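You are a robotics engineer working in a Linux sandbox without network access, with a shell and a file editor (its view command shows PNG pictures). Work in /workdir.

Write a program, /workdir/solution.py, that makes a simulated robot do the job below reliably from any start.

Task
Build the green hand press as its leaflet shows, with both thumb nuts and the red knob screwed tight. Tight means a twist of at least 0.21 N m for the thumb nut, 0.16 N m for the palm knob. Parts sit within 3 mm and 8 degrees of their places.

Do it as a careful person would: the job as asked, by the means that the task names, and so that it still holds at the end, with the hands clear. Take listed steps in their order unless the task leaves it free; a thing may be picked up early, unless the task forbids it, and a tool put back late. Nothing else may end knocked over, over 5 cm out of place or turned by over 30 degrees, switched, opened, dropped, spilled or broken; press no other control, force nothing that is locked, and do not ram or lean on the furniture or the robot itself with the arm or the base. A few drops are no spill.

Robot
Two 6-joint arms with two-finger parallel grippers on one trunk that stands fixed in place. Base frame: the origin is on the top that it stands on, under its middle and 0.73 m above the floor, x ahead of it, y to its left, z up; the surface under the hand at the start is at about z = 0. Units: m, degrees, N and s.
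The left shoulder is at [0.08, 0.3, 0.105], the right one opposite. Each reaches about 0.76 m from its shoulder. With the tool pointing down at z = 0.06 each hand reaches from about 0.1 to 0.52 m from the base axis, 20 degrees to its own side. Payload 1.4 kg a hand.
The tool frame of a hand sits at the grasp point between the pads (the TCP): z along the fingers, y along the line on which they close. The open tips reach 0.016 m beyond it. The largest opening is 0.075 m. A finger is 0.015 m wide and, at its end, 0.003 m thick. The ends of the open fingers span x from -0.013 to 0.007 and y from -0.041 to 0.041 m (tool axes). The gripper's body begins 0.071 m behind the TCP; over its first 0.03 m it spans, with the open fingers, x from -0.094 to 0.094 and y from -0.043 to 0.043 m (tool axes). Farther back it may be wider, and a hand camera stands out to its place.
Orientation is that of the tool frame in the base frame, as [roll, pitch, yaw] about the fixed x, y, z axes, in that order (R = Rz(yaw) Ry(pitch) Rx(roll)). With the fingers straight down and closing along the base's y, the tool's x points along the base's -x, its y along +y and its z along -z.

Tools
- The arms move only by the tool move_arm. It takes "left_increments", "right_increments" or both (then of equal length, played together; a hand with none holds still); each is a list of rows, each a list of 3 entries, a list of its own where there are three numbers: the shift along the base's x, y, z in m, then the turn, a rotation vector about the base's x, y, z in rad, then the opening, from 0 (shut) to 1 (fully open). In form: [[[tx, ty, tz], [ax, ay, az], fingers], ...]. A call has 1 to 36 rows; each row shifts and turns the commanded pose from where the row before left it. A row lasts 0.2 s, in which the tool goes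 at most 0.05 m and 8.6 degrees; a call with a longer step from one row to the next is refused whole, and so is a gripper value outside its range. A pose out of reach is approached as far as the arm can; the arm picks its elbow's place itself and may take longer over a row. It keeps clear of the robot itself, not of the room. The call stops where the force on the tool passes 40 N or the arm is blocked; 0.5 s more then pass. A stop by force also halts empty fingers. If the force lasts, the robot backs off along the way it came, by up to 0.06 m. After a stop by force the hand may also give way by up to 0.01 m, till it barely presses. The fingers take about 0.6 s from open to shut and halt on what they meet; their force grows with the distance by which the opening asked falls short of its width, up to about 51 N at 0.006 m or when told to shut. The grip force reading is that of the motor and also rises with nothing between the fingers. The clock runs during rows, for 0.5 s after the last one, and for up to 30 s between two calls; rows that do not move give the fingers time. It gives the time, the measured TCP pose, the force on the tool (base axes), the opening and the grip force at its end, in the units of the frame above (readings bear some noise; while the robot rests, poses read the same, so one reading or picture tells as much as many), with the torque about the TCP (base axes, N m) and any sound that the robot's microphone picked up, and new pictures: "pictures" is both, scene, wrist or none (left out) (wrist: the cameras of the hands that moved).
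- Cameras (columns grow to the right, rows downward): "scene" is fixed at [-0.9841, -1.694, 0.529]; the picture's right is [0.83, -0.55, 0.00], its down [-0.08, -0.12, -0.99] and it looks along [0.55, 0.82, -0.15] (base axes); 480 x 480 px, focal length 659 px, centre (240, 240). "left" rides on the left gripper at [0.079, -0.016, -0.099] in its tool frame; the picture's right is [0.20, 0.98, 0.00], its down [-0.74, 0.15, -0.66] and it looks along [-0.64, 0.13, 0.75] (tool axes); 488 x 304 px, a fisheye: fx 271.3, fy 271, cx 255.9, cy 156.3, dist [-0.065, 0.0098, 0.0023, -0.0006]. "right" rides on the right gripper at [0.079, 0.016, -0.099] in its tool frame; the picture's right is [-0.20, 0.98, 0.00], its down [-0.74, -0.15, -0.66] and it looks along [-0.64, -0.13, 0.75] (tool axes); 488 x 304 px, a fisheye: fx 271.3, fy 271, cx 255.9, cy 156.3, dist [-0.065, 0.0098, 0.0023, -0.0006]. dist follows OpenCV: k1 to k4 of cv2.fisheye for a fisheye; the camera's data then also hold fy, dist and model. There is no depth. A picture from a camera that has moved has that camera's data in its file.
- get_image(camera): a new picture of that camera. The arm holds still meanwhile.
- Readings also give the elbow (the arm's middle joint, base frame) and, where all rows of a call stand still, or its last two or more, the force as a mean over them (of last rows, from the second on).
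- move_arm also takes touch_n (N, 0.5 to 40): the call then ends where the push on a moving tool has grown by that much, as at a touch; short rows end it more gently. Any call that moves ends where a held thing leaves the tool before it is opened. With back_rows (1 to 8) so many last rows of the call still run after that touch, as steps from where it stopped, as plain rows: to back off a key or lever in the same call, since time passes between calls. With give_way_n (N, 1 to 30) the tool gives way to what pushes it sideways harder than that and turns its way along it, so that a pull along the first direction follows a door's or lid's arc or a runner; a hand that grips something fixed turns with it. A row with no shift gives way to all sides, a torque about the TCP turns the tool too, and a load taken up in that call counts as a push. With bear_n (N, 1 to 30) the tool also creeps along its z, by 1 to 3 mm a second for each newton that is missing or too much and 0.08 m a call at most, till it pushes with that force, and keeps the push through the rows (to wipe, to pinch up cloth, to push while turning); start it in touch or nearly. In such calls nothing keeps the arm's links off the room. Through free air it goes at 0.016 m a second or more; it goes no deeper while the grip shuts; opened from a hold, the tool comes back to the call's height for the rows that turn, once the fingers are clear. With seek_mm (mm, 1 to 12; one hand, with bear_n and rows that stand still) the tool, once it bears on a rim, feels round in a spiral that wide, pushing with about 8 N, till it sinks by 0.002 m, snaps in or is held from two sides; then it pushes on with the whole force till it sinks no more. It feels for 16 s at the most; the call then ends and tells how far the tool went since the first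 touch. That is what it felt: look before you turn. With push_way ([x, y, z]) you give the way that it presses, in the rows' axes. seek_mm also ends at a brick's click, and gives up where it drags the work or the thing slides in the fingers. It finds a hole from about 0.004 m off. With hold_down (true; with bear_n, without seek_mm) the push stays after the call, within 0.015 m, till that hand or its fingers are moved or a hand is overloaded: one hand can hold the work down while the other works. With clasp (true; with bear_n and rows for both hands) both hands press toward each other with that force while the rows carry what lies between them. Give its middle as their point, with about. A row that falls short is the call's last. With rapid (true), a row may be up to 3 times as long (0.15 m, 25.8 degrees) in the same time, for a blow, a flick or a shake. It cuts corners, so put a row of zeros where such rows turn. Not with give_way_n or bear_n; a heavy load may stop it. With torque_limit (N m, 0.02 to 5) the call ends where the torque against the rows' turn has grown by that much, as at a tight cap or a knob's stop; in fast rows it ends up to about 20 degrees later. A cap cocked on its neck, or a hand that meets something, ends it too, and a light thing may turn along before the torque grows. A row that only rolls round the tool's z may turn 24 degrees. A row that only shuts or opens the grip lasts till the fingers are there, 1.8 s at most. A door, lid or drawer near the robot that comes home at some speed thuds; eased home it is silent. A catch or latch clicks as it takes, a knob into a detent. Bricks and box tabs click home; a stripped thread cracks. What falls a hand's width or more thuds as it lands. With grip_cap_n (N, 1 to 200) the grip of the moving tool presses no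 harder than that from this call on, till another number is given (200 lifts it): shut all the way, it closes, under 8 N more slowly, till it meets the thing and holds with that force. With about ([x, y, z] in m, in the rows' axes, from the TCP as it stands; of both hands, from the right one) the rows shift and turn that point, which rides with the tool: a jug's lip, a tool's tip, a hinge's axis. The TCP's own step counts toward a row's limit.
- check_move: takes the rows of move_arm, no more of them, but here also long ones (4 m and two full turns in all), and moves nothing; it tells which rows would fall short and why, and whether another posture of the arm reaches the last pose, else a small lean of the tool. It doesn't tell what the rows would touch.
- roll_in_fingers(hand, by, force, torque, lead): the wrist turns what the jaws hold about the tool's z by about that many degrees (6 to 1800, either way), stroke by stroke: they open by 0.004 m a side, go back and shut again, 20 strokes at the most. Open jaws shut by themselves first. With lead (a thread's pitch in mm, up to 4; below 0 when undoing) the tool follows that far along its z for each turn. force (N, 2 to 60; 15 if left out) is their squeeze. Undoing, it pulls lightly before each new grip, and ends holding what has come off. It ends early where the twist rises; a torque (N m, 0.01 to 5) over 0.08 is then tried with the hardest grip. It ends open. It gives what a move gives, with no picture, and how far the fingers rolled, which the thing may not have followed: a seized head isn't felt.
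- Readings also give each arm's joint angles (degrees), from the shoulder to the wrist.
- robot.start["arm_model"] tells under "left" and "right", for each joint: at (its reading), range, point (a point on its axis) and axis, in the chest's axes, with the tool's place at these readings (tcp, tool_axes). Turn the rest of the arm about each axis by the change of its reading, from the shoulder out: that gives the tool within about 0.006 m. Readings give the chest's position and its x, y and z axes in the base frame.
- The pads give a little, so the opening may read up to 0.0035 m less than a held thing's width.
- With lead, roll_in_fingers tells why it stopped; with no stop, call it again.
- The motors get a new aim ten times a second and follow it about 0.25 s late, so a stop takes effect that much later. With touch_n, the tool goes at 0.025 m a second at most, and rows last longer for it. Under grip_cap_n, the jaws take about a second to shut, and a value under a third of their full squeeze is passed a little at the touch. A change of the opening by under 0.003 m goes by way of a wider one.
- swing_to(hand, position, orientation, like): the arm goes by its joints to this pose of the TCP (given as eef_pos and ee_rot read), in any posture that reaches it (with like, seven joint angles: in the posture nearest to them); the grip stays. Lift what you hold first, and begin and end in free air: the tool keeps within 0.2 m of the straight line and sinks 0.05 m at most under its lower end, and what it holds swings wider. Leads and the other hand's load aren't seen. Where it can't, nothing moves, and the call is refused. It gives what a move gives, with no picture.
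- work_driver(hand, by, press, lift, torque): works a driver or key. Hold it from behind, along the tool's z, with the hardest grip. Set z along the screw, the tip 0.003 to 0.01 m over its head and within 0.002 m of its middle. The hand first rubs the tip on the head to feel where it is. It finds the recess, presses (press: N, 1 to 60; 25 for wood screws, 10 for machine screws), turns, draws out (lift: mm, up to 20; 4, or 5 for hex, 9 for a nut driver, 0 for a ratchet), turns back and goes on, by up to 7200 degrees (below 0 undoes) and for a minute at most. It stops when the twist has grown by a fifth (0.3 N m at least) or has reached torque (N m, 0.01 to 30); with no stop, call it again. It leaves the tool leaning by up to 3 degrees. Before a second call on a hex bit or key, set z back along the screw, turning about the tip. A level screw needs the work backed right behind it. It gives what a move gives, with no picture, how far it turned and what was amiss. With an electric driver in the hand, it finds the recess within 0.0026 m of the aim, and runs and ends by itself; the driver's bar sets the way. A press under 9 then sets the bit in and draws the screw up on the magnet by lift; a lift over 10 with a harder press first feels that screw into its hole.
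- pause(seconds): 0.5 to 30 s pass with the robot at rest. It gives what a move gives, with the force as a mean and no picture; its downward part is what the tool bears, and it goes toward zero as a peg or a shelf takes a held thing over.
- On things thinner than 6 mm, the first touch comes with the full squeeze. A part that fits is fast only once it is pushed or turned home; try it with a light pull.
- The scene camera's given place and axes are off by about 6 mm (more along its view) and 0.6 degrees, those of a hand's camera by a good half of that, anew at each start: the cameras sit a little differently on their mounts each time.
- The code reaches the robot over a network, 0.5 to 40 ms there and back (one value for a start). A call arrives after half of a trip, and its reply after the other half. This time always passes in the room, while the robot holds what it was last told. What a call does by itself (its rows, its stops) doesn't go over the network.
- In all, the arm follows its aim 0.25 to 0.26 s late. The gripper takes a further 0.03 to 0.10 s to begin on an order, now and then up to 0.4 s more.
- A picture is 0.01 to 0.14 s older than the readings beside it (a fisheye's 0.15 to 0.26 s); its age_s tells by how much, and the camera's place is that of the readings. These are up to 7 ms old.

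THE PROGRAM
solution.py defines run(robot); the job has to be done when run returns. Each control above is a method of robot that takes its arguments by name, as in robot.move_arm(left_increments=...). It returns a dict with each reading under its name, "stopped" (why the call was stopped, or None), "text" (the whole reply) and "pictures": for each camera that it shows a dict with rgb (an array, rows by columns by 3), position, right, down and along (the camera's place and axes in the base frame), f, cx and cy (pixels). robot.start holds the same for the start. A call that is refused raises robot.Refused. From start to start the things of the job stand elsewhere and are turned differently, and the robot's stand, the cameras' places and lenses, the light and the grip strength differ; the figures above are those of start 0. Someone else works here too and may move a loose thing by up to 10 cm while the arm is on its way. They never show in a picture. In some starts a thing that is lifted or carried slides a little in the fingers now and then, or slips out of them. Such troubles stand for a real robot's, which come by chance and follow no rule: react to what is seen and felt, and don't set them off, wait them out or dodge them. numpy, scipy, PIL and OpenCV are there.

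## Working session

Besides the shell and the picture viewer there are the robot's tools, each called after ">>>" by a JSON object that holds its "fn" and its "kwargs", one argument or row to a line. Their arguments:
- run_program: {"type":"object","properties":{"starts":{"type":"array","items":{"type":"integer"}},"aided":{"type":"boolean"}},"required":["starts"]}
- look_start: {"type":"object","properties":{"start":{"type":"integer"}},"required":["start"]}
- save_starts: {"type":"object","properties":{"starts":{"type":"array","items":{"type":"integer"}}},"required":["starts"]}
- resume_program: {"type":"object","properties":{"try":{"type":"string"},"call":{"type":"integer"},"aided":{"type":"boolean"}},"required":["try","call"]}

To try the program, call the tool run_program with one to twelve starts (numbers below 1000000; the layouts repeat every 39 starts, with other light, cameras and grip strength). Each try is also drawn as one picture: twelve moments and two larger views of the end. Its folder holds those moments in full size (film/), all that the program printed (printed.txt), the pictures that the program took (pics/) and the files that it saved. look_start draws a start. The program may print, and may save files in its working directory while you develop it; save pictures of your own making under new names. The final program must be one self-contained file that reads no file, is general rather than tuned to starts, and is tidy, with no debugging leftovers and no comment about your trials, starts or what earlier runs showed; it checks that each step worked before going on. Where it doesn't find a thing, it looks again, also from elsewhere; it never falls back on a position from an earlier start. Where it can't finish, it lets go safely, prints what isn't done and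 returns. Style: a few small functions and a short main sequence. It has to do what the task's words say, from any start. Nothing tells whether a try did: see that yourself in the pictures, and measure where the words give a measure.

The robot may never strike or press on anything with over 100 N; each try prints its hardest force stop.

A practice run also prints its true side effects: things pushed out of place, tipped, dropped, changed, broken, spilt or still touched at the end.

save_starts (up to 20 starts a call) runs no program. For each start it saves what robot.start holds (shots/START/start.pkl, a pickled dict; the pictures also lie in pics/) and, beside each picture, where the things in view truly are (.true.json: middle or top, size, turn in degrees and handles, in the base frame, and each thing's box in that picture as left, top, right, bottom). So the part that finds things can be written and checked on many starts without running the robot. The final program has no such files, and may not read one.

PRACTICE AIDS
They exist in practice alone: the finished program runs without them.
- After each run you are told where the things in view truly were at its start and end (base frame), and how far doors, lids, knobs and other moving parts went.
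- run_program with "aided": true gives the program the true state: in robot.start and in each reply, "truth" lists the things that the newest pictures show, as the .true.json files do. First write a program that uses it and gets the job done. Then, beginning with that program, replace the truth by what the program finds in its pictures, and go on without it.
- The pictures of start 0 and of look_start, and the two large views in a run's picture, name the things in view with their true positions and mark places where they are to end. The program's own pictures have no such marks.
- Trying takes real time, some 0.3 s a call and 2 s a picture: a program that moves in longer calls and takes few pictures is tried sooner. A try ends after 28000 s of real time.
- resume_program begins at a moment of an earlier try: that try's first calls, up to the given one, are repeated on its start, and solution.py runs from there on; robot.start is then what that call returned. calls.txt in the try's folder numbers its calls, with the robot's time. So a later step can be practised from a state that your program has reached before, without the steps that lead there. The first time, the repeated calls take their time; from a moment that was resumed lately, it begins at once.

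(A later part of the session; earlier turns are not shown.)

```bash
cd /workdir && cat src/10_geom.py src/20_kin.py src/30_view.py
```

```text
"""Builds the hand press with the left hand, guided by its camera.

Lengths are in mm and angles in rad; poses are 4 x 4 matrices.
"""
from contextlib import suppress
from copy import copy
from dataclasses import dataclass
from functools import cached_property
from itertools import product

import cv2
import numpy as np
from numpy.linalg import inv, norm
from scipy.ndimage import distance_transform_edt, map_coordinates
from scipy.optimize import least_squares
from scipy.spatial.transform import Rotation

DEG = np.pi / 180
DICE = np.random.default_rng(0)


class Trouble(Exception):
    """A step did not work."""


# ---------------------------------------------------------------- poses and solids

def frame(R=np.eye(3), p=(0, 0, 0)):
    M = np.zeros(np.broadcast_shapes(np.shape(R)[:-2], np.shape(p)[:-1]) + (4, 4))
    M[..., :3, :3], M[..., :3, 3], M[..., 3, 3] = R, p, 1
    return M


def turn(w):
    return Rotation.from_rotvec(np.reshape(w, (-1, 3))).as_matrix().reshape(np.shape(w)[:-1] + (3, 3))


def turn_of(M):
    return Rotation.from_matrix(M[..., :3, :3].reshape(-1, 3, 3)).as_rotvec().reshape(M.shape[:-2] + (3,))


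def twist(x):
    return frame(turn(x[..., 3:]), x[..., :3])


def untwist(M):
    return np.concatenate([M[..., :3, 3], turn_of(M)], -1)


def at(x=0, y=0, z=0, yaw=0):
    return frame(turn([0, 0, yaw]), (x, y, z))


def apply(M, points):
    return points @ np.swapaxes(M[..., :3, :3], -1, -2) + M[..., None, :3, 3]


def unit(v):
    return v / (norm(v, axis=-1, keepdims=True) + 1e-12)


def nearest_turn(pose, like, freely):
    """The pose, turned about its upright axis in a way that doesn't matter, as near as can be to another."""
    x, y, _ = pose[:3, :3].T @ like[:3, 0]
    return pose @ at(yaw=np.arctan2(y, x) if freely else np.pi * (x < 0))


def pointing(yaw, pitch=0, roll=0):
    """Tool axes: fingers down, camera looking along yaw, tips swung that way by pitch."""
    return Rotation.from_euler('ZYX', [yaw, -pitch, roll]).as_matrix() @ np.diag([-1., 1, -1])


class Solid:
    """A convex body lofted through rings of corners, lowest first; one ring alone is a rim."""

    def __init__(self, rings, tint=(0, 0, 0)):
        V = np.array(rings, float)
        W = np.roll(V, -1, 1)
        up = np.broadcast_to([0, 0, 1.], V[:1].shape)
        side = unit(np.cross(W[1:] - V[:-1], V[1:] - W[:-1]))
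        faces = np.concatenate([-up if len(V) > 1 else up, side, up])

        def join(*arrays):
            return np.concatenate([a.reshape(-1, 3) for a in arrays])
        self.tint, self.rim, self.corners = tint, len(V) == 1, join(V)
        self.starts, self.ends = join(V, V[:-1]), join(W, V[1:])
        self.beside = join(faces[:-1], np.roll(side, 1, 1)), join(faces[1:], side)
        self.sharp = ((self.beside[0] * self.beside[1]).sum(1) < 0.6) | self.rim
        self.normals = join(side, -up[:, 0], up[:, 0])
        self.offsets = (self.normals * join(V[:-1], V[0, 0], V[-1, 0])).sum(1)

    def moved(self, M):
        other, R = copy(self), M[:3, :3]
        other.corners, other.starts, other.ends = (apply(M, p) for p in (self.corners, self.starts, self.ends))
        other.normals, *other.beside = (n @ R.T for n in (self.normals, *self.beside))
        other.offsets = self.offsets + other.normals @ M[:3, 3]
        return other

    def hides(self, points, eye, margin):
        if self.rim:
            return np.zeros(len(points), bool)
        f = points @ self.normals.T - self.offsets - margin
        g = eye @ self.normals.T - self.offsets - margin
        with np.errstate(all='ignore'):
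            t = f / (f - g)
        enters = np.where(f > 0, np.where(g > 0, 2, t), 0).max(1)
        leaves = np.where((g > 0) & (f <= 0), t, 1).min(1)
        return enters < leaves


def rod(x, y, profile, tint=(0, 0, 0), sides=24):
    """profile: (height, radius) pairs."""
    a = np.arange(sides) * 2 * np.pi / sides
    return Solid([np.c_[x + r * np.cos(a), y + r * np.sin(a), z + 0 * a] for z, r in profile], tint)


def box(a, b, profile, tint=(0, 0, 0)):
    """Half sizes a and b; profile: (height, inset) pairs."""
    return Solid([[(i * (a - c), j * (b - c), z) for i, j in ((1, 1), (-1, 1), (-1, -1), (1, -1))]
                  for z, c in profile], tint)


def slab(x0, x1, y0, y1, z0, z1):
    return Solid([[(x1, y1, z), (x0, y1, z), (x0, y0, z), (x1, y0, z)] for z in (z0, z1)])


def distance(bodies, points, far=90):
    """How far each point is from the nearest of the (solids, pose) bodies, up to far."""
    flat = points.reshape(-1, 3)
    nearest = np.full(len(flat), float(far))
    for solids, pose in bodies:
        corners = apply(pose, np.concatenate([s.corners for s in solids]))
        near = ((flat > corners.min(0) - far) & (flat < corners.max(0) + far)).all(1)
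        local = apply(inv(pose), flat[near])
        for s in solids:
            if not s.rim and near.any():
                nearest[near] = np.minimum(nearest[near], (s.normals @ local.T - s.offsets[:, None]).max(0))
    return nearest.reshape(points.shape[:-1])


# ---------------------------------------------------------------- the arm's geometry

GIVE = np.array([0, 1, 0.5, 1.9, 4.2, 0]) * DEG / 300   # how far each joint sags, for each mm of the hand's lever
PRELOAD = np.array([0, 1.5, 0.2, 0, 0, 0]) * DEG        # the share of that which the readings allow for
HAND_MIDDLE = np.array([[-35, 0, -120]])


class Chain:
    """Kinematics of one arm; joint angles may come in batches."""

    def __init__(self, start, side):
        model = start['arm_model'][side]
        live = [i for i, axis in enumerate(model['axis']) if any(axis)]
        chest = frame(np.transpose(start['chest axes']), np.multiply(start['chest position'], 1000))
        self.points = apply(chest, np.array(model['point'])[live] * 1000)
        axes = unit(np.array(model['axis'])[live])
        sense = np.sign(axes.sum(1))                    # the two arms count some joints in opposite ways
        self.axes = axes * sense[:, None] @ chest[:3, :3].T
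        self.live, self.scale, self.give = live, sense * DEG, 0
        self.home = self.posture(model['at'])
        self.low, self.high = np.sort([self.posture(ends) for ends in np.transpose(model['range'])], axis=0)
        self.home_tool = chest @ frame(np.transpose(model['tool_axes']), np.multiply(model['tcp'], 1000))

    def posture(self, degrees):
        return (np.array(degrees)[self.live] - [0, 0, 0, 0, 90, 0]) * self.scale

    def corrected(self, offsets, shift):
        """The chain of an arm whose joints are off by offsets, and whose tool at home is off by shift."""
        true = copy(self)
        true.home, true.give = self.home + PRELOAD - offsets, GIVE
        shift = shift + (self.home_tool - true.tool(self.home))[:3, 3]
        true.points, true.home_tool = self.points + shift, at(*shift) @ self.home_tool
        return true

    def links(self, q):
        """Joint points, joint axes and the tool's pose."""
        M, points, axes = np.eye(4), [], []
        for k, (p, a) in enumerate(zip(self.points, self.axes)):
            R = turn(a * (q[..., k, None] - self.home[k]))
            M = M @ frame(R, p - R @ p)
            points.append(M[..., :3, :3] @ p + M[..., :3, 3])
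            axes.append(M[..., :3, :3] @ a)
        points, axes, tool = np.stack(points, -2), np.stack(axes, -2), M @ self.home_tool
        sag = axes * (self.give * np.cross(apply(tool, HAND_MIDDLE) - points, axes)[..., 2])[..., None]
        drop = np.cross(sag, tool[..., None, :3, 3] - points).sum(-2)
        return points, axes, frame(turn(sag.sum(-2)) @ tool[..., :3, :3], tool[..., :3, 3] + drop)

    def tool(self, q):
        return self.links(q)[2]

    def guess(self, goal):
        """A posture from which solve converges."""
        x, y = np.moveaxis(goal[..., :2, 3] - self.points[0, :2], -1, 0)
        q = np.broadcast_to(self.home, x.shape + (6,)).copy()
        q[..., 0] = np.arctan2(y, x)
        heading = np.arctan2(-goal[..., 0, 1], goal[..., 1, 1])
        q[..., 5] = (heading - q[..., 0] + np.pi) % (2 * np.pi) - np.pi
        return q

    def solve(self, goal, q, low, high, tip=np.zeros(3)):
        """Joint angles for a tool pose, and the angle and length by which they miss it.

        At a joint's limit the tool leans, and the tip (in tool axes) keeps its place.
        """
        for _ in range(12):
            q = np.clip(q, low, high)
            points, axes, tool = self.links(q)
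            here = tool[..., :3, :3] @ tip + tool[..., :3, 3]
            miss = np.concatenate([goal[..., :3, :3] @ tip + goal[..., :3, 3] - here,
                                   20 * turn_of(goal @ inv(tool))], -1)
            J = np.concatenate([np.cross(axes, here[..., None, :] - points), 20 * axes], -1)
            step = np.linalg.solve(J @ np.swapaxes(J, -1, -2) + 0.1 * np.eye(6), J @ miss[..., None])[..., 0]
            J = J * ~(((q >= high) & (step > 0)) | ((q <= low) & (step < 0)))[..., None]
            step = np.linalg.solve(J @ np.swapaxes(J, -1, -2) + 0.1 * np.eye(6), J @ miss[..., None])[..., 0]
            q = q + step / np.maximum(1, abs(step).max(-1, keepdims=True) / 0.4)
        return np.clip(q, low, high), norm(miss[..., 3:], axis=-1) / 20, norm(miss[..., :3], axis=-1)


def hand_balls(gap, side):
    """Balls (x, y, z, radius) that cover the hand, in tool axes."""
    finger = [(14.3, 1.7, (5.5, 0.5, -5)), (5, 3, (4, -4, -12)), (-6, 4, (3, -5, -13, -21)), (-18, 5.5, (2, -9, -20, -31)),
              (-32, 8.5, (-1, -14, -27, -40)), (-53, 12, (-4, -24, -44, -64, -80))]
    balls = [(x, s * (gap / 2 + r), z, r) for z, r, xs in finger for x in xs for s in (1, -1)]
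    balls += [(x, y, -76, 16) for x in (-6, -30, -54, -78) for y in (-30, -10, 10, 30)]
    balls += [(-44, 0, z, 31) for z in (-110, -145, -180)]
    y = -16 if side == 'left' else 16
    balls += [(-15 + 100 * t, y * t, -115 + 10 * t, 8) for t in (.15, .3, .45, .6, .75)] + [(85, y, -105, 18)]
    return np.array(balls, float)


def arm_balls(points, axes):
    """Centres and radii of balls that cover the upper arm, the forearm and the wrist."""
    t = np.linspace(0, 1, 6)[:, None]
    shoulder, elbow, wrist, cross = (points[..., k, None, :] for k in (1, 2, 3, 4))
    along = unit(wrist - elbow)
    corner = elbow + 14 * along + 58 * np.cross(along, axes[..., 2, None, :])
    centres = [shoulder + t[2:] * (elbow - shoulder), corner + t * (wrist - corner), cross + 18 * axes[..., 4, None, :]]
    return np.concatenate(centres, -2), np.array([38, 38, 48, 77, 54, 44, 36, 36, 36, 44, 44.])


# ---------------------------------------------------------------- pictures and model fitting

FINGER = [(-42, -55, 2.4, 18.8), (-11.5, -29.5, 0.6, 7.2), (16, -5.4, -0.3, 2.3)]   # z, back edge, inner and outer face


def fingers(gap, sections=FINGER):
    def ring(side, z, back, inner, outer):
        y0, y1 = sorted((side * (gap / 2 + inner), side * (gap / 2 + outer)))
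        return [(7.3, y1, z), (back, y1, z), (back, y0, z), (7.3, y0, z)]
    return [Solid([ring(side, *c) for c in sections], (-.4, -.4, -.4)) for side in (1, -1)]


def palm(gap):
    return fingers(gap, [(-66, -75, 2.8, 25), FINGER[0]]) + [slab(-94, 9, -50, 50, -90, -57)]


class Lens:
    def __init__(self, picture):
        self.focal, self.centre = np.array([picture['f'], picture['fy']]), np.array([picture['cx'], picture['cy']])
        self.bend, self.size = np.array(picture['dist'], float), np.array(picture['rgb'].shape[1::-1])

    def project(self, points):
        r = np.hypot(points[..., 0], points[..., 1])
        t = np.minimum(np.arctan2(r, points[..., 2]), 1.5)
        scale = t * np.polyval(np.r_[self.bend[::-1], 1], t * t) / np.maximum(r, 1e-9)
        return self.centre + self.focal * scale[..., None] * points[..., :2]

    def shows(self, pixels, border=4):
        return ((pixels > border) & (pixels < self.size - 1 - border)).all(-1)


def camera_pose(picture):
    axes = Rotation.from_matrix(np.transpose([picture['right'], picture['down'], picture['along']]))
    return frame(axes.as_matrix(), np.multiply(picture['position'], 1000))


class View:
    """One picture of a hand camera, with the joint readings that go with it."""

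    def __init__(self, arm, picture):
        self.arm, self.lens, self.rgb, self.gap = arm, Lens(picture), picture['rgb'], arm.gap
        self.image = cv2.GaussianBlur(self.rgb.astype(np.float32), (0, 0), 0.6)
        self.q = arm.posture_for(camera_pose(picture) @ inv(arm.given_mount))
        self.fitted = [part.body for part in arm.room.built[1:]]

    @property
    def tool(self):
        return self.arm.chain.tool(self.q)

    @property
    def pose(self):
        return self.tool @ self.arm.mount

    @property
    def hand(self):
        return fingers(self.gap, FINGER[::2]) + palm(self.gap), self.tool

    def pixels(self, points):
        return self.lens.project(apply(inv(self.pose), points))

    def mask(self, bodies):
        """The pixels that the bodies cover."""
        mask = np.zeros(self.rgb.shape[:2], np.uint8)
        for solids, pose in bodies:
            for s in solids:
                along = np.linspace(s.starts, s.ends, 5).reshape(-1, 3)
                cv2.fillConvexPoly(mask, cv2.convexHull(np.int32(self.pixels(apply(pose, along)))), 1)
        return mask

    @cached_property
    def colours(self):
        """A mask for each colour, told by how its hue differs from the table's; and one of usable pixels."""
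        logs = np.log(cv2.GaussianBlur(self.image, (0, 0), 0.7) + 4)
        red, warm = np.moveaxis(-np.diff(logs) - self.arm.table_hue, -1, 0)
        yellow = warm - 1.35 * red
        usable = cv2.dilate(self.mask([self.hand] + self.fitted) | (self.image.max(2) < 3), np.ones((9, 9), np.uint8)) == 0
        wood = np.float32((yellow > -0.14) & (yellow < 0.07) & (abs(warm) < 0.15) & usable)
        light = logs[..., 1] - (cv2.blur(logs[..., 1] * wood, (61, 61)) + 1e-3 * np.median(logs[..., 1])) / (
            cv2.blur(wood, (61, 61)) + 1e-3)
        grey = (abs(yellow) < 0.15) & (warm > -0.45) & (warm < -0.15)
        coils = cv2.morphologyEx(np.uint8((warm < -0.38) & (yellow < 0.2)), cv2.MORPH_CLOSE, np.ones((5, 5), np.uint8)) > 0
        return dict(usable=usable, table=(wood > 0) & ~coils & (light > -0.6) & (light < 0.4), blue=coils,
                    yellow=(abs(red) < 0.26) & (yellow > np.where(light > 0.5, 0.12, 0.35)),
                    green=(red < -0.3) & (yellow > 0.3), red=(red > 0.35) & (warm < 0.12),
                    steel=grey & (light > -0.1), black=grey & (light < -0.1))


def visible_edges(lens, solids, M, covers):
    """Points on the edges that a camera sees of solids at M (camera axes), about one to three pixels."""
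    eye, found = inv(M)[:3, 3], []
    for s in solids:
        facing = [((eye - s.starts) * n).sum(1) > 0 for n in s.beside]
        rim = facing[0] != facing[1]
        k = np.nonzero(rim | (facing[0] & s.sharp))[0]
        length = norm(lens.project(apply(M, s.starts[k])) - lens.project(apply(M, s.ends[k])), axis=1) / 3
        count = np.maximum(length, 1).astype(int)
        k, n = np.repeat(k, count), np.repeat(count, count)
        share = (np.arange(len(k)) - np.repeat(np.cumsum(count) - count, count) + 0.5) / n
        way = s.ends[k] - s.starts[k]
        found.append((s.starts[k] + way * share[:, None], unit(way), s.beside[0][k] + s.beside[1][k],
                      rim[k, None] * np.array(s.tint), np.minimum(np.repeat(length, count) / n, 1)))
    edges = [np.concatenate(column) for column in zip(*found)]
    seen = lens.shows(lens.project(apply(M, edges[0])))
    for others, N, margin in [(solids, M, -0.15)] + covers:
        points, eye = apply(inv(N) @ M, edges[0]), inv(N)[:3, 3]
        for s in others:
            seen &= ~s.hides(points, eye, margin)
    return [column[seen] for column in edges]


def match_edges(view, edges, M, reach):
    """Finds each edge point in the picture, within reach pixels: its pixel, its normal and a weight."""
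    points, ways, outward, tints, weights = edges
    here, ahead, outside = (view.lens.project(apply(M, points + d)) for d in (0, 0.1 * ways, 0.1 * outward))
    along = unit(ahead - here)
    across = np.c_[-along[:, 1], along[:, 0]]
    across *= np.where(((outside - here) * across).sum(1) < 0, -1, 1)[:, None]
    steps = np.arange(-reach - 1.5, reach + 1.51, 0.5)
    lines = here[:, None] + across[:, None] * steps[:, None]
    profile = sum(cv2.remap(view.image, np.float32(lines + a * along[:, None]), None, cv2.INTER_CUBIC,
                            borderMode=cv2.BORDER_REPLICATE) for a in (-1, 0, 1)) / 3
    slope, steps = norm(profile[:, 2:] - profile[:, :-2], axis=2), steps[2:-2]
    before, middle, after = slope[:, :-2], slope[:, 1:-1], slope[:, 2:]
    hue = (np.log(np.maximum(profile, 0) + 8) * tints[:, None]).sum(2)
    leaves_hue = np.clip((hue[:, :-4] - hue[:, 4:]) / 0.1, 0.15, 1)
    score = ((middle >= before) & (middle >= after)) * leaves_hue * np.sqrt(middle) * np.exp(-0.85 * (steps / reach) ** 2)
    best = np.arange(len(points)), score.argmax(1)
    before, middle, after = before[best], middle[best], after[best]
    shift = steps[best[1]] + 0.25 * (before - after) / np.minimum(before - 2 * middle + after, -1e-6)
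    return here + across * shift[:, None], across, (score[best] > 0) * np.clip((middle - 2) / 10, 0, 1) * weights


@dataclass
class Fit:
    view: View
    M: np.ndarray           # the body in camera axes
    firmness: np.ndarray    # how firmly the edges fix each of the six ways it can move
    quality: float          # the share of its visible edges that lie on edges of the picture
    size: float             # how many edge points were visible

    @property
    def pose(self):
        return self.view.pose @ self.M


def fit(view, solids, pose, spread, covers=(), tries=3):
    """Lays the solids' edges on the picture, starting from a pose known to within spread (own axes)."""
    camera = inv(view.pose)
    covers = [(others, camera @ N, 1.5) for others, N in covers]
    expected, prior, rng = camera @ pose, np.diag(1 / np.square(spread)), np.random.default_rng(0)

    def settle(M, reaches):
        for reach in reaches:
            edges = visible_edges(view.lens, solids, M, covers)
            if len(edges[0]) < 10:
                return Fit(view, expected, np.zeros((6, 6)), 0, 0)
            points, (targets, across, weights) = edges[0], match_edges(view, edges, M, reach)
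            for _ in range(4):
                here = view.lens.project(apply(M, points))
                miss = ((here - targets) * across).sum(1)
                g = ((view.lens.project(apply(M, points + 0.01 * np.eye(3)[:, None])) - here) * across).sum(2).T / 0.01
                J, w = np.c_[g, np.cross(points, g)], weights / (1 + (5 * miss / reach) ** 2) ** 1.5
                H = J.T @ (J * w[:, None])
                M = M @ twist(-np.linalg.solve(H + prior, J.T @ (w * miss) + prior @ untwist(inv(expected) @ M)))
        return Fit(view, M, H, (weights * (abs(miss) < 0.7)).sum() / edges[4].sum(), edges[4].sum())

    best = settle(expected, (8, 6, 4, 3, 2, 2))
    for k in range(tries):
        jolt = rng.normal(size=6) * np.minimum(spread, [2, 2, 2, .015, .015, .015])
        other = settle(best.M @ twist(jolt), (5, 3, 2, 2)) if k else settle(expected, (3, 2, 2, 2))
        best = max(best, other, key=lambda f: f.quality)
    return best



def fit_fingers(view):
    def attempt(pose, tries=0):
        return fit(view, fingers(view.gap), pose, [4, 4, 4, .01, .01, .01], [(palm(view.gap), pose)], tries)
    starts = [view.tool @ at(*shift) for shift in product((-3.5, 3.5), repeat=3)]
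    return attempt(max(map(attempt, starts), key=lambda f: f.quality).pose, tries=4)
```

```bash
cd /workdir && cat src/40_parts.py src/45_room.py src/50_arm.py
```

```text
# ---------------------------------------------------------------- the kit

TINTS = dict(green=(-1, 1, 0), yellow=(0, 1, -1), blue=(-1, 0, 1), red=(1, -1, 0), black=(-1, 0, .5), steel=(0, 0, 0))


@dataclass(eq=False)
class Kind:
    """A sort of part. Its origin is the middle of its underside, and its length runs along x."""
    name: str
    colour: str
    level: float        # the height at which its outline shows from above
    width: float        # across the fingers
    pinch: float        # the height at which the fingertips hold it
    solids: list
    round: bool = False

    def __post_init__(self):
        self.solids[0].tint = TINTS[self.colour]
        self.points = np.concatenate([np.linspace(s.starts, s.ends, 1 if len(s.corners) > 16 else 9).reshape(-1, 3)[::3]
                                      for s in self.solids if not s.rim])
        self.hover = self.points[:, 2].max() - self.pinch + 38      # how far over its grip the hand stops to look


def rims(z, *holes):
    return [rod(x, 0, [(z, r)]) for x, r in holes]


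BASE = Kind('base', 'green', 17, 0, 0,
            [box(79.6, 39.5, [(0, 1.7), (1.7, 0), (16.7, 0), (18.4, 1.7)])]
            + [rod(x, y, [(18.4, 5.3), (20.85, 5.3)], (1, -1, 0), 6) for x in (-68, 68) for y in (-30.1, 30.1)]
            + [rod(x, 0, [(18.4, 3), (23, 3), (29, 1.8)]) for x in (-25, 25)]
            + [rod(x, 0, [(18.4, 7), (94.6, 7), (96, 5.6)]) for x in (-55, 55)]
            + [rod(x, 0, [(96, 3.85), (119.6, 3.85), (121, 2.45)]) for x in (-55, 55)])
DIE = Kind('die', 'yellow', 14, 36, 10.5, [box(33.7, 17.7, [(0.2, 0), (15.8, 0)])] + rims(16, (-25, 3.4), (25, 3.4)))
SPRING = Kind('spring', 'blue', 25, 19, 35, [rod(0, 0, [(0.8, 9.15), (49.2, 9.15)])] + rims(49.2, (0, 7.5)), True)
LYING = frame(turn([0, np.pi / 2, 0]), (-25, 0, 9.3))
FALLEN = Kind('spring', 'blue', 10, 19, 8, [SPRING.solids[0].moved(LYING)])
RAM = Kind('ram', 'steel', 24, 12, 34,
           [box(69.75, 15.75, [(10.2, 0), (23.8, 0)]), box(24, 14, [(0, 0), (10, 0)]), rod(0, 0, [(24, 6), (76.5, 6), (77.5, 5)]),
            rod(0, 0, [(77.5, 3.87), (88, 3.87), (89, 2.9)])] + rims(24, (-55, 7.35), (55, 7.35)))
COLLAR = Kind('collar', 'yellow', 10, 24, 8, [rod(0, 0, [(0.2, 11.8), (11.8, 11.8)])] + rims(12, (0, 7.6)), True)
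BRIDGE = Kind('bridge', 'green', 11, 28, 8, [box(69.75, 13.75, [(0.2, 0), (11.8, 0)])] + rims(12, (-55, 4.5), (0, 6.75), (55, 4.5)))
NUT = Kind('thumb nut', 'black', 10, 28, 8.5, [rod(0, 0, [(3, 13.45), (13.8, 13.45)])] + rims(14, (0, 4.3)), True)
KNOB = Kind('knob', 'red', 20, 39, 9,
            [rod(0, 0, [(12, 19.25), (24, 19.25), (27, 16), (29, 8)]), rod(0, 0, [(0, 12), (12, 12)])], True)


@dataclass(eq=False)
class Step:
    kind: Kind
    x: float            # its place along the base
    z: float            # the height of its underside when it is home
    gates: tuple        # the heights of its underside at which it can catch on a pin's end or shoulder
    twist: float = 0    # N m, for a part that is screwed on


LEAFLET = [Step(DIE, 0, 18.4, (29,)),
           Step(SPRING, -55, 18.4, (121, 96)), Step(SPRING, 55, 18.4, (121, 96)),
           Step(RAM, 0, 58, (111, 86)),
           Step(COLLAR, -55, 82, (121, 96)), Step(COLLAR, 55, 82, (121, 96)),
           Step(BRIDGE, 0, 96, (147, 135.5, 121)),
           Step(NUT, -55, 108, (121,), 0.21), Step(NUT, 55, 108, (121,), 0.21),
           Step(KNOB, 0, 136, (147,), 0.16)]


@dataclass(eq=False)
class Part:
    kind: Kind
    pose: np.ndarray

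    @property
    def body(self):
        return self.kind.solids, self.pose


# ---------------------------------------------------------------- finding things on the table

TABLE = np.array([(-20, -320), (740, 900)])     # the corners of the region that is searched
CELL = 2.5


def grid(corners, z, cell=CELL):
    x, y = np.meshgrid(*(np.arange(a, b, cell) for a, b in np.transpose(corners)), indexing='ij')
    return np.stack([x, y, z + 0 * x], -1)


def from_above(views, points, *colours):
    """For each colour, the share of the views that show it at each point; and how well the point is seen."""
    counts = 0
    for view in views:
        masks, pixels = view.colours, np.float32(view.pixels(points))
        layers = np.float32(np.stack([masks[c] & masks['usable'] for c in ('usable',) + colours], -1))
        sharpness = (300 / norm(points - view.pose[:3, 3], axis=-1, keepdims=True)) ** 3
        counts = counts + cv2.remap(layers, pixels, None, cv2.INTER_LINEAR) * sharpness
    return *np.moveaxis(counts[..., 1:] / (counts[..., :1] + 1e-6), -1, 0), counts[..., 0]


def stencils(kind, pose, eye):
    """The cells that the part's body covers as seen from the eye, and a band round them."""
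    def cells(solid):
        rays = apply(pose, solid.corners) - eye
        return (eye + rays * (kind.level - eye[2]) / rays[:, 2:])[:, 1::-1] / CELL

    def draw(solid, value):
        cv2.fillConvexPoly(body, cv2.convexHull(np.int32((cells(solid) + size) * 16)), value, shift=4)
    size = int(abs(cells(kind.solids[0])).max()) + 6
    body = np.zeros((2 * size + 1, 2 * size + 1), np.uint8)
    draw(kind.solids[0], 1)
    away = cv2.distanceTransform(1 - body, cv2.DIST_L2, 5) * CELL
    core, band = cv2.distanceTransform(body, cv2.DIST_L2, 5) > 1, (away > 3) & (away < 11)
    for solid in kind.solids:
        if solid.rim and kind is not SPRING:
            draw(solid, 0)
    core = core & (body > 0)
    return np.float32(core / core.sum()), np.float32(band / band.sum())


def candidates(kind, views, corners=TABLE, least=0.5):
    """Places where something of the kind's colour and outline lies on bare table: (score, pose), best first."""
    points = grid(corners, kind.level)
    own, bare, seen = from_above(views, points, kind.colour, 'table')
    evidence = np.float32([2 * own - 1, bare - own]) * (seen > 0.02)
    eye = views[0].pose[:3, 3] - [*np.mean(corners, 0), 0] if len(views) == 1 else np.array([0, 0, 1e6])

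    def score(yaw):
        inside, outside = (cv2.filter2D(e, -1, stencil, borderType=cv2.BORDER_CONSTANT).clip(0)
                           for e, stencil in zip(evidence, stencils(kind, at(yaw=yaw), eye)))
        return np.sqrt(inside * outside)
    yaws = [0] if kind.round else np.arange(0, 180, 5) * DEG
    scores = np.array([score(yaw) for yaw in yaws])
    best, found = scores.max(0), []
    while best.max() > least:
        i, j = np.unravel_index(best.argmax(), best.shape)
        found.append((best[i, j], at(*points[i, j, :2], 0, yaws[scores[:, i, j].argmax()])))
        best[distance([(kind.solids[:1], found[-1][1])], points) < 15] = 0
    return found


def table_hue(view):
    """The logarithms of red over green and green over blue, for the table that fills the top of the view."""
    hues = -np.diff(np.log(view.image[:120] + 4)).reshape(-1, 2)
    return np.median(hues[(hues > 0.12).all(1)], axis=0)


# ---------------------------------------------------------------- calibration

def calibrate(arm, finger_fits, base_fits, first, doubt):
    """Sets the arm's joint offsets and its camera's mount so that the fits agree.

    Returns the base's pose, which was first taken to be as given, to within doubt.
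    """
    def scales(fits, jitter):
        spreads = [inv(f.firmness + 1e-3 * np.eye(6)) + np.diag(np.square(jitter)) for f in fits]
        return inv(np.linalg.cholesky(spreads)), inv([f.M for f in fits])

    hand_scales, hands = scales(finger_fits, [.2, .2, .2, .003, .003, .003])
    base_scales, bases = scales(base_fits, [.8, .8, .8, .004, .004, .004])
    postures = np.array([f.view.q for f in base_fits])
    spread = np.r_[np.array([.5, .4, .4, 3, 3, 3]) * DEG, [2] * 3, [3.5] * 3, [0.5 * DEG] * 3, doubt, doubt, doubt / 200]

    def unpack(x):
        offsets, shift, mount, (dx, dy, yaw) = np.split(x * spread, [6, 9, 15])
        base = at(*first[:2, 3] + [dx, dy], 0, np.arctan2(first[1, 0], first[0, 0]) + yaw)
        return arm.as_read.corrected(offsets, shift), arm.given_mount @ twist(mount), base

    def misses(x):
        chain, mount, base = unpack(x)
        return np.r_[x, (hand_scales @ untwist(hands @ inv(mount))[..., None]).ravel(),
                     (base_scales @ untwist(bases @ inv(chain.tool(postures) @ mount) @ base)[..., None]).ravel()]

    x = least_squares(misses, 0 * spread, loss='soft_l1').x
    arm.chain, arm.mount, base = unpack(least_squares(misses, x, loss='cauchy', f_scale=2).x)
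    return base


# ---------------------------------------------------------------- the space round the robot

class Room:
    """The parts that have been found, and what else stands on the table."""
    CELL = 5
    STAND = [rod(0, 0, [(0, 42), (700, 42)], sides=12)] + [slab(22, 97, y - 127, y + 127, 0, 65) for y in (-300, 300)]

    def __init__(self):
        self.arms, self.built, self.loose = [], [], []
        self.floor = 120    # the hands stay over this height till the parts are known
        self.cells = grid(TABLE, 0, self.CELL)
        x, y = self.cells[..., 0], self.cells[..., 1]
        self.bare = np.zeros(x.shape, bool)
        self.keep_off((x < 440) & (y > -100) & (y < 430))

    def keep_off(self, free):
        """Takes whatever is not free table for an obstacle: the side wall, leaning leaflets, or things that stand about."""
        x, y = self.cells[..., 0], self.cells[..., 1]
        self.wall = np.quantile(np.where(free, y, 0).max(1)[(x[:, 0] > 100) & (x[:, 0] < 420)], 0.7)
        self.free = free = free | (x < 150) | (y > self.wall - 15)
        depth = x - np.maximum.accumulate(np.where(free, x, 0), axis=0)
        table_behind = np.logical_or.accumulate(free[::-1], axis=0)[::-1]
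        heights = np.where(free, -1, np.where(table_behind, 70, np.minimum(20 + 1.4 * depth, 280)))
        self.field = np.float32(distance_transform_edt(np.arange(0, 380, self.CELL) > heights[..., None]) * self.CELL)

    def chart(self, views):
        for view in views:
            table = cv2.morphologyEx(np.uint8(view.colours['table']), cv2.MORPH_OPEN, np.ones((5, 5), np.uint8))
            self.bare |= (cv2.remap(table, np.float32(view.pixels(self.cells)), None, cv2.INTER_NEAREST) > 0) & (
                norm(self.cells - view.pose[:3, 3], axis=-1) < 600)
        for part in self.built[:1] + self.loose:
            self.bare |= distance([part.body], self.cells + [0, 0, part.kind.level]) < 14
        specks = np.ones((3, 3), np.uint8)
        self.keep_off(cv2.morphologyEx(np.uint8(self.bare), cv2.MORPH_CLOSE, specks) > 0)

    def distance(self, points, arm, without=None):
        """How far each point is from anything but the table, this arm and the given part."""
        bodies = [part.body for part in self.built + self.loose if part is not without]
        bodies += [(other.outline(), np.eye(4)) for other in self.arms if other is not arm] + [(self.STAND, np.eye(4))]
        index = np.moveaxis(points - self.cells[0, 0], -1, 0) / self.CELL
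        return np.min([distance(bodies, points), self.wall - points[..., 1],
                       map_coordinates(self.field, index, order=1, mode='nearest') - self.CELL], axis=0)



# ---------------------------------------------------------------- moving an arm

TUCKED = np.array([0, -30, 105, 70, 0, 0]) * DEG     # high over the table
SPARE_TRAVEL = np.array([3, 3, 6, 0.4, 5, 2]) * DEG  # kept from the joints' limits
SLACK = np.array([.13, .25, .25, .35, .45, .55]) * DEG   # how far friction lets each joint stand from its aim
SHAKE = SLACK * np.linspace(1.4, 0.35, 8)[:, None] * (2 * [(1, -1, 1, 1, 1, 1), (1, 1, -1, -1, 1, 1),
                                                           (-1, 1, -1, -1, -1, -1), (-1, -1, 1, 1, -1, -1)])
PINCH = np.array([-1, 0, 10.])                       # between the fingertips, in tool axes
SPARE = 6                                            # how far each open finger stands from a part


def joint_line(a, b):
    return np.linspace(a, b, int(abs(b - a).max() / (1.5 * DEG)) + 2)


class Arm:
    """One arm. Postures are joint angles as read; poses are true ones, once the arm is calibrated."""

    def __init__(self, robot, side, room):
        self.robot, self.side, self.room = robot, side, room
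        self.chain = self.as_read = Chain(robot.start, side)
        self.limits = self.chain.low + SPARE_TRAVEL, self.chain.high - SPARE_TRAVEL
        self.aim = self.note(robot.start)      # where the tool, as read, would rest if nothing held it back
        self.mount = self.given_mount = inv(self.aim) @ camera_pose(robot.start['pictures'][side])
        self.opening, self.load = 75., None
        self.view = View(self, robot.start['pictures'][side])
        self.table_hue = table_hue(self.view)
        room.arms.append(self)

    @property
    def tool(self):
        return self.chain.tool(self.q)

    def posture_for(self, pose):
        return self.as_read.solve(pose, self.q, self.chain.low - 0.1, self.chain.high + 0.1)[0]

    def note(self, reply):
        """Takes in a reply; returns the tool's pose as read."""
        axes = Rotation.from_euler('xyz', reply[self.side + '_ee_rot'], degrees=True).as_matrix()
        pose = frame(axes, np.multiply(reply[self.side + '_eef_pos'], 1000))
        self.q = self.chain.posture(reply[self.side + '_joint angles'])
        self.q = self.posture_for(pose)         # the pose is read more finely than the joints
        self.gap, self.torque = reply[self.side + '_finger_gap'] * 1000, reply[self.side + '_wrist_torque']
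        return pose

    def look(self):
        self.note(self.robot.pause(seconds=0.5))
        self.view = View(self, self.robot.get_image(camera=self.side)['pictures'][self.side])
        return self.view

    def solve(self, goal, q=None, tip=PINCH):
        q = self.chain.guess(goal) if q is None else np.broadcast_to(q, goal.shape[:-2] + (6,))
        return self.chain.solve(goal, q, *self.limits, tip)

    def outline(self):
        """Boxes round the hand and the limbs, for the other arm to keep clear of."""
        points, axes, tool = self.chain.links(self.q)
        hand = hand_balls(self.gap, self.side)
        limbs, radii = arm_balls(points, axes)
        groups = (apply(tool, hand[:, :3]), hand[:, 3:]), (limbs[:4], radii[:4, None]), (limbs[4:], radii[4:, None])
        return [slab(*np.c_[(c - r).min(0), (c + r).max(0)].ravel()) for c, r in groups]

    def clearance(self, q, gap=None, without=None, floor=None):
        """The least room round the arm in posture q. Without a floor, the load is left out and the fingers may touch down."""
        points, axes, tool = self.chain.links(q)
        hand = hand_balls(self.opening if gap is None else gap, self.side)
        if self.load and floor is not None:
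            load = apply(self.load.pose, self.load.kind.points)
            hand = np.r_[hand, np.c_[load, np.ones(len(load))]]
        centres, (limbs, radii) = apply(tool, hand[:, :3]), arm_balls(points, axes)
        room = self.room.distance(np.concatenate([centres, limbs], -2), self, without) - np.r_[hand[:, 3], radii]
        offset, upper = centres - points[..., 1:2, :], points[..., 2:3, :] - points[..., 1:2, :]
        share = (offset * upper).sum(-1, keepdims=True).clip(0) / (upper * upper).sum(-1, keepdims=True)
        own = norm(offset - share * upper, axis=-1) - hand[:, 3] - np.where(hand[:, 0] > 10, 52, 66)
        low = centres[..., 2] - hand[:, 3] - (-15 * (hand[:, 2] > -30) if floor is None else floor)
        return np.min([room.min(-1), own.min(-1), low.min(-1)], axis=0)

    def follow(self, path, stride=35, **options):
        """Moves along a path of postures; returns why it stopped early, or None."""
        poses = self.chain.tool(path)
        steps = np.maximum(norm(np.diff(poses[:, :3, 3], axis=0), axis=1),
                           340 * norm(turn_of(poses[1:] @ inv(poses[:-1])), axis=1))
        way = np.r_[0, np.cumsum(steps + 1e-6)]
        marks = np.r_[np.linspace(0, way[-1], int(way[-1] / stride) + 2)[1:], way[-1]]
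        path = np.transpose([np.interp(marks, way, joint) for joint in path.T])
        for i in range(0, len(path), 33):
            stop = self.send(self.as_read.tool(path[i:i + 33]), **options)
            if stop:
                return stop

    def send(self, aims, **options):
        rows, longest = [], 3 if options.get('rapid') else 1
        for aim in aims:
            shift, spin = (aim - self.aim)[:3, 3], turn_of(aim @ inv(self.aim))
            count = int(max(norm(shift) / 48, norm(spin) / (8.4 * DEG)) / longest) + 1
            rows += [[(shift / 1000 / count).tolist(), (spin / count).tolist(), self.opening / 75]] * count
            self.aim = aim
        reply = self.robot.move_arm(**{self.side + '_increments': rows}, pictures='none', **options)
        reached = self.note(reply)
        stop = reply['stopped'] or next((key for key in reply if 'out of reach' in key), None)
        if stop:
            self.aim = reached
        if self.load and self.gap < self.load.kind.width - 5:
            kind, self.load = self.load.kind, None
            self.open_for(kind)
            raise Trouble(f'the {kind.name} slipped out of the fingers')
        return stop

    def straight(self, goal, tip=PINCH, **options):
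        """Moves the tool along a line."""
        here, t = self.tool, np.linspace(0, 1, 25)[:, None]
        axes = turn(t * turn_of(goal @ inv(here))) @ here[:3, :3]
        tips = (1 - t) * apply(here, tip[None]) + t * apply(goal, tip[None])
        return self.follow(self.solve(frame(axes, tips - axes @ tip), self.q, tip)[0], **options)

    def grip(self, opening, **options):
        self.opening = opening
        self.send([self.aim] * 2, **options)

    def open_for(self, kind):
        self.grip(kind.width + 2 * SPARE)

    def settle(self, goal, tip=PINCH, within=0.7):
        """Shakes the joints loose just over the goal and comes down on it, till their give is made up for."""
        path = self.solve(np.array([at(z=z) @ goal for z in [5] * 9 + [3, 1.5, 0, 0]]), self.q, tip)[0]
        wanted = apply(self.chain.tool(path[-1]), tip[None])
        path[:8] += SHAKE
        stop = norm((goal - self.tool)[:3, 3]) > 8 and self.straight(at(z=5) @ goal, tip)
        for _ in range(4):
            stop = stop or self.send(self.as_read.tool(path.clip(self.chain.low, self.chain.high)))
            off = (apply(self.tool, tip[None]) - wanted)[0] * [1, 1, 0.4]
            if stop or norm(off) < within:
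                return stop
            self.aim = self.as_read.tool(self.q + (path[-1] - self.q) * (0.1 if norm(off) > 2 else 0.4))

    def route(self, goal, widening):
        """Postures that lead to the goal through free air. The room asked for widens away from tight ends."""
        ends = np.array([self.q, goal])
        tight = self.clearance(ends, floor=self.room.floor) - 1.5

        def free(a, b):
            path = joint_line(a, b)
            need = (tight + widening * abs(path[:, None] - ends).max(-1) / DEG).min(1).clip(max=18)
            return (self.clearance(path, floor=self.room.floor) > need).all()

        def exits(q):
            tucked = TUCKED + [q[0], 0, 0, 0, 0, q[5]]
            ways = [q + u * (tucked - q + DICE.normal(0, 15 * DEG, 6) * (k % 2))
                    for k, u in enumerate(np.linspace(0.05, 1, 24))]
            return [q] + [w for w in np.clip(ways, *self.limits) if free(q, w)]

        if free(*ends):
            return ends
        routes = [(self.q, a, b, goal) for a, b in product(exits(self.q), exits(goal))]
        routes.sort(key=lambda r: norm(np.diff(r, axis=0) * [1, 1, 1, .6, .5, .3], axis=1).sum())
        return next((r for r in routes[::max(1, len(routes) // 80)] if free(r[1], r[2])), None)

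    def climb(self, q):
        """Postures that lead straight up from q, as far as there is room, till the hand is over all loose things."""
        tool = self.chain.tool(q)
        lowest = apply(tool @ self.load.pose, self.load.kind.points)[:, 2].min() if self.load else tool[2, 3] - 16
        path = self.solve(np.array([at(z=z) @ tool for z in np.arange(0, max(105 - lowest, 1), 10)]), q)[0]
        room = self.clearance(path, floor=0)
        return path[:1 + np.cumprod(room[1:] > min(room[0], 10) - 1.5).sum()]

    def pass_along(self, path):
        stop = abs(path[-1] - path[0]).max() > 1e-6 and self.follow(path)
        if stop:
            raise Trouble(f'the arm was stopped on its way: {stop}')

    def travel(self, goal):
        self.pass_along(self.climb(self.q))
        route = next((r for r in (self.route(goal, w) for w in (0.7, 0.2, 0)) if r is not None), None)
        if route is None:
            raise Trouble('there is no free way for the arm')
        for a, b in zip(route, route[1:]):
            self.pass_along(joint_line(a, b))
```

```bash
cd /workdir && cat src/60_plan.py src/70_look.py src/80_work.py
```

```text
# ---------------------------------------------------------------- choosing how to hold things

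def holds(kind):
    """Poses of the tool on a part, in the part's axes, and how much each is disliked."""
    yaws = np.arange(0, 180, 15) if kind is RAM else [0]
    shifts = {DIE: (-16, -8, 0, 8, 16), BRIDGE: (-20, 0, 20), FALLEN: [16]}.get(kind, [0])
    poses, dislike = [], []
    for yaw, pitch, shift in product(yaws, np.arange(-30, 46, 5), shifts):
        axes = pointing(yaw * DEG, pitch * DEG)
        lowest = (([(7.3, 0, 16), (-5.4, 0, 16), (-29.5, 0, -11.5)] - PINCH) @ axes[2]).min()
        pinch = shift, 0, max(kind.pinch, 24 * (kind is RAM) + 1.8 - lowest)
        poses.append(frame(axes, pinch - axes @ PINCH))
        dislike.append(0.1 * abs(pitch) + 0.1 * max(-pitch, 0) + 0.15 * abs(shift))
    return np.array(poses), np.array(dislike)


def turned(pose, freely):
    """The poses that differ from this one by a turn about its upright axis that doesn't matter."""
    return np.array([pose @ at(yaw=yaw * DEG) for yaw in range(0, 360, 10 if freely else 180)])


def rate(arm, kind, poses, grips, rise, without=None):
    """The room to spare for each grip on a part at each pose and on the way up from there; and the postures up there."""
    goals = poses @ grips[:, None]
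    q, lean, miss = arm.solve(goals)
    within = (lean < 3 * DEG) & (miss < 1)
    spare = np.full(within.shape, -50.)
    spare[within] = 12 - 3 * lean[within] / DEG - 0.3 * (abs(q[within, 5]) / DEG - 95).clip(0)
    for height in np.linspace(0, rise, 4) if within.any() else ():
        q[within], lean, miss = arm.solve(at(z=height) @ goals[within], q[within])
        room = arm.clearance(q[within], kind.width + 2 * SPARE, without)
        spare[within] = np.min([spare[within], room, 12 - lean / DEG - 3 * miss], axis=0)
    return spare, q


def rise_of(step):
    """How far above its home a part is first held."""
    return max(step.gates[0], 111) + 12 - step.z


def seat_of(step, base):
    return base @ at(step.x, 0, step.z)


def rate_seat(arm, step, grips):
    seats = turned(seat_of(step, arm.room.built[0].pose) @ at(z=4), step.kind.round)
    return rate(arm, step.kind, seats, grips, rise_of(step) - 4)


def free_spot(arm, part):
    """The place that is farthest from other things, within easy reach of this arm and of the one that builds."""
    points = arm.room.cells[::3, ::3] + [0, 0, 12]
    strain = np.max([abs(norm((points - a.chain.points[0])[..., :2], axis=-1) - 330) for a in (arm, arm.room.arms[0])], 0)
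    room = arm.room.distance(points, arm, part) - 0.1 * strain - (strain - 90).clip(0) - 1e3 * (points[..., 0] < 170)
    return at(*points[np.unravel_index(room.argmax(), room.shape)][:2])


def choose_grip(arm, part, step=None):
    """The best grip on the part: its merit, the grip, the posture above it, and whether it also serves for the step."""
    kind, (grips, dislike) = part.kind, holds(part.kind)
    poses, direct = turned(part.pose, kind.round), False
    here, postures = rate(arm, kind, poses, grips, kind.hover, part)
    if step and kind is step.kind:
        there = rate_seat(arm, step, grips)[0].max(1) - 4 * kind.round * (dislike - 2).clip(0)
        direct = np.minimum(here, there[:, None]).max() > min(there.max() - 1.5, 3)
    if not direct:
        spots = turned(free_spot(arm, part), True) @ (inv(LYING) if kind is FALLEN else np.eye(4))
        there = rate(arm, kind, spots, grips, kind.hover, part)[0].max(1)
    merit = np.minimum(here, there[:, None]) + 0.1 * (here + there[:, None]) - 0.7 * dislike[:, None]
    i, j = np.unravel_index((merit - 0.5 * abs(postures[..., 5])).argmax(), merit.shape)
    return min(here[i, j], there[i]), inv(part.pose) @ poses[j] @ grips[i], postures[i, j], direct

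# ---------------------------------------------------------------- looking round

def lookout(arm, points, need, swing=(-112, 112), near=260):
    """Takes a picture from where the camera sees most of the points; near is as close as is of use."""
    low, high = np.array([(-80, -28, 45, 30, -60, swing[0]), (80, 55, 118, 84, 60, swing[1])]) * DEG
    q = DICE.uniform(low, high, (2500, 6)).clip(*arm.limits)
    q = q[abs(arm.chain.tool(q)[:, 2, 3] - 260) < 110]
    q = q[arm.clearance(q, floor=110) > 30]
    lens, cameras = arm.view.lens, arm.chain.tool(q) @ arm.mount
    pixels = lens.project(apply(inv(cameras), points))
    hand = cv2.dilate(arm.view.mask([(palm(arm.gap) + fingers(arm.gap, FINGER[::2]), arm.view.tool)]), np.ones((25, 25)))
    shown = lens.shows(pixels, 15) & (cv2.remap(hand, np.float32(pixels), None, cv2.INTER_NEAREST) == 0)
    rays = cameras[:, None, :3, 3] - points
    gain = (shown * (near / norm(rays, axis=-1).clip(near)) ** 2 * unit(rays)[..., 2] ** 2 * need).sum(1)
    for best in np.argsort(-gain)[:4]:
        with suppress(Trouble):
            arm.travel(q[best])
            return arm.look()
    raise Trouble('the camera could not be brought to look')


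def scan(arm, views, count):
    """Adds pictures of those parts of the table that the views show least well."""
    room = arm.room
    edge = distance_transform_edt(~(room.free & (room.cells[..., 1] < room.wall))) * room.CELL
    points = room.cells[::6, ::6][edge[::6, ::6] < 70]
    points = points[(points[:, 0] > 20) & (points[:, 1] > -240)]
    for _ in range(count):
        seen = from_above(views, points[None], 'table')[1][0] if views else 0
        views.append(lookout(arm, points, np.exp(-2.5 * seen) + np.zeros(len(points))))


def wake(arm):
    """Raises the hand and finds its fingers in the camera's picture."""
    here = arm.tool
    arm.straight(frame(pointing(0, 22 * DEG), here[:3, 3] + [-10, 0, 65]))
    fits = []
    for opening in (75, 55, 38):
        arm.grip(opening)
        fits.append(fit_fingers(arm.look()))
    arm.grip(0)
    arm.mount = inv(max(fits, key=lambda f: f.quality).M)
    return [f for f in fits if f.quality > 0.5] or fits


def fit_base(view):
    """The base as one picture shows it, if it shows it well."""
    known = [part.pose for part in view.arm.room.built[:1]]
    corners = known[0][:2, 3] + [[-150], [150]] if known else TABLE
    poses = [pose for _, pose in candidates(BASE, [view], corners, 0.45)[:1]] + known
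    fits = [fit(view, BASE.solids, nearest_turn(pose, poses[-1], False), [15, 15, 15, .06, .06, .06], [view.hand], 5)
            for pose in poses]
    return sorted((f for f in fits if f.quality > 0.55 and f.size > 130), key=lambda f: f.quality)[-1:]


def get_bearings(arm, views):
    """Finds the base, and calibrates the arm by looking at it from several sides."""
    room, finger_fits, base_fits = arm.room, wake(arm), []
    known = bool(room.built)
    while not room.built:
        if len(views) == 16:
            raise Trouble('the base was not found')
        scan(arm, views, 1)
        base_fits = fit_base(views[-1])
        room.built = [Part(BASE, f.pose) for f in base_fits]
    base = room.built[0]
    for swing in [(-112, -55), (-30, 30), (55, 112), (-75, -15), (15, 75), (-112, 112), (-112, 112)]:
        views.append(lookout(arm, apply(base.pose, BASE.points[::4]), 1, swing, 220))
        base_fits += fit_base(views[-1])
        if base_fits:
            pose = calibrate(arm, finger_fits, base_fits, base.pose, 0.1 if known else 100)
            base.pose = base.pose if known else pose
        if len(base_fits) == 6:
            break
    if len(base_fits) < 3:
        raise Trouble('the base could not be measured')


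def find_parts(arm, views, steps):
    """Looks over the table till the parts for these steps are found, or all of it has been seen several times."""
    room = arm.room
    for count in (4, 2, 2, 2, 2, 2):
        scan(arm, views, count)
        room.loose = []
        for kind in (RAM, BRIDGE, DIE, KNOB, COLLAR, NUT, SPRING):
            others = [part.body for part in room.built + room.loose]
            poses = [pose for _, pose in candidates(kind, views) if distance(others, pose[:3, 3] + [0, 0, 11]) > 5]
            room.loose += [Part(kind, pose) for pose in poses[:sum(step.kind is kind for step in steps)]]
        room.chart(views)
        if len(room.loose) == len(steps):
            break
    room.floor = 15


# ---------------------------------------------------------------- picking up and putting down

def locate(view, part, reach):
    """The pose of a loose part by one picture, if it lies within reach of where it was seen."""
    kind, room = part.kind, view.arm.room
    others = [other.body for other in room.built + room.loose if other is not part]
    size = reach + norm(kind.points[:, :2], axis=1).max() + 20
    poses = [pose for _, pose in candidates(kind, [view], part.pose[:2, 3] + [[-size], [size]], 0.45)
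             if distance(others, pose[:3, 3] + [0, 0, 11]) > 5 and norm((pose - part.pose)[:2, 3]) < reach]
    for pose in sorted(poses, key=lambda p: norm((p - part.pose)[:2, 3])):
        spread = [6, 6, 3.5, .008, .008, .001 if kind.round else .08]
        found = fit(view, kind.solids, nearest_turn(pose, part.pose, kind.round), spread, [view.hand] + others)
        if found.quality > 0.3:
            return nearest_turn(found.pose, part.pose, kind.round)
    raise Trouble(f'the {kind.name} is not where it was seen')


def approach(arm, part, above):
    """Looks at the part from high over it; if it lies as expected, comes down to the posture above it."""
    expected, descent = part.pose, arm.climb(above)[::-1]
    arm.travel(descent[0])
    part.pose = locate(arm.look(), part, 130)
    if norm(apply(part.pose, part.kind.points) - apply(expected, part.kind.points), axis=1).max() > 12:
        return False
    arm.pass_along(descent)
    return True


def pick(arm, part, grip):
    kind = part.kind
    for _ in range(3):
        part.pose = nearest_turn(locate(arm.look(), part, 30), arm.tool @ inv(grip), kind.round)
        goal = part.pose @ grip
        if norm((apply(arm.tool, PINCH[None]) - apply(goal, PINCH[None]))[0, :2]) < 14:
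            break
        arm.straight(at(z=kind.hover) @ goal)
    arm.settle(at(z=kind.hover - 24) @ goal, within=1.5)
    stop = arm.straight(goal, stride=6) or arm.send([at(*0.8 * (goal - arm.tool)[:3, 3].clip(-4, 4)) @ arm.aim] * 2)
    if stop or (arm.tool - goal)[2, 3] > 4:
        arm.straight(at(z=kind.hover) @ goal)
        raise Trouble(f'the hand did not get down to the {kind.name}: {stop}')
    held = inv(arm.tool) @ nearest_turn(part.pose, arm.tool, True) if kind.round else inv(arm.tool) @ part.pose
    arm.grip(0, grip_cap_n=200)
    if not kind.width - 5 < arm.gap < kind.width + 2:
        arm.open_for(kind)
        arm.straight(at(z=kind.hover) @ goal)
        raise Trouble(f'the fingers did not close on the {kind.name}')
    held[1, 3] -= apply(held, np.array([[0, 0, kind.pinch]]))[0, 1]
    arm.load = Part(SPRING, held @ LYING) if kind is FALLEN else Part(kind, held)
    arm.room.loose.remove(part)
    arm.straight(at(z=kind.hover) @ goal)


def let_go(arm, kind, rise):
    """Opens the fingers and lifts them clear."""
    arm.load = None
    arm.open_for(kind)
    arm.straight(at(z=rise) @ arm.tool)


def put_down(arm):
    """Sets what the hand holds on a free spot of the table."""
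    kind, grips = arm.load.kind, inv(arm.load.pose)[None]
    spots = turned(free_spot(arm, None), True)
    spare, postures = rate(arm, kind, spots, grips, kind.hover)
    best = (spare[0] - 3 * abs(postures[0, :, 5])).argmax()
    descent = arm.climb(postures[0, best])[::-1]
    arm.travel(descent[0])
    arm.pass_along(descent)
    arm.straight(at(z=8) @ spots[best] @ grips[0], stride=12)
    arm.straight(at(z=-5) @ spots[best] @ grips[0], stride=2, touch_n=5)
    arm.room.loose.append(Part(kind, spots[best]))
    let_go(arm, kind, kind.hover)


def pass_over(arm, part):
    """Has the other arm set a part that is out of reach where both arms reach it."""
    helper = arm.room.arms[1]
    arm.travel(TUCKED)
    if helper.chain is helper.as_read:
        helper.travel(helper.chain.home)
        get_bearings(helper, [])
    helper.open_for(part.kind)
    for _ in range(3):
        merit, grip, above, _ = choose_grip(helper, part)
        if merit > -3 and approach(helper, part, above):
            pick(helper, part, grip)
            put_down(helper)
            return helper.travel(TUCKED)
    raise Trouble(f'the {part.kind.name} is out of reach')


def fetch(arm, step):
    """Picks up a part for the step, in a grip that serves to fit it."""
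    arm.open_for(step.kind)
    for _ in range(6):
        options = [(*choose_grip(arm, part, step), part) for part in arm.room.loose if part.kind.name == step.kind.name]
        if not options:
            raise Trouble(f'no {step.kind.name} was found')
        merit, grip, above, direct, part = max(options, key=lambda o: o[0] + 20 * o[3])
        if merit < -3:
            pass_over(arm, part)
        elif approach(arm, part, above):
            pick(arm, part, grip)
            if direct:
                return
            put_down(arm)
    raise Trouble(f'no good grip on the {step.kind.name}')
```

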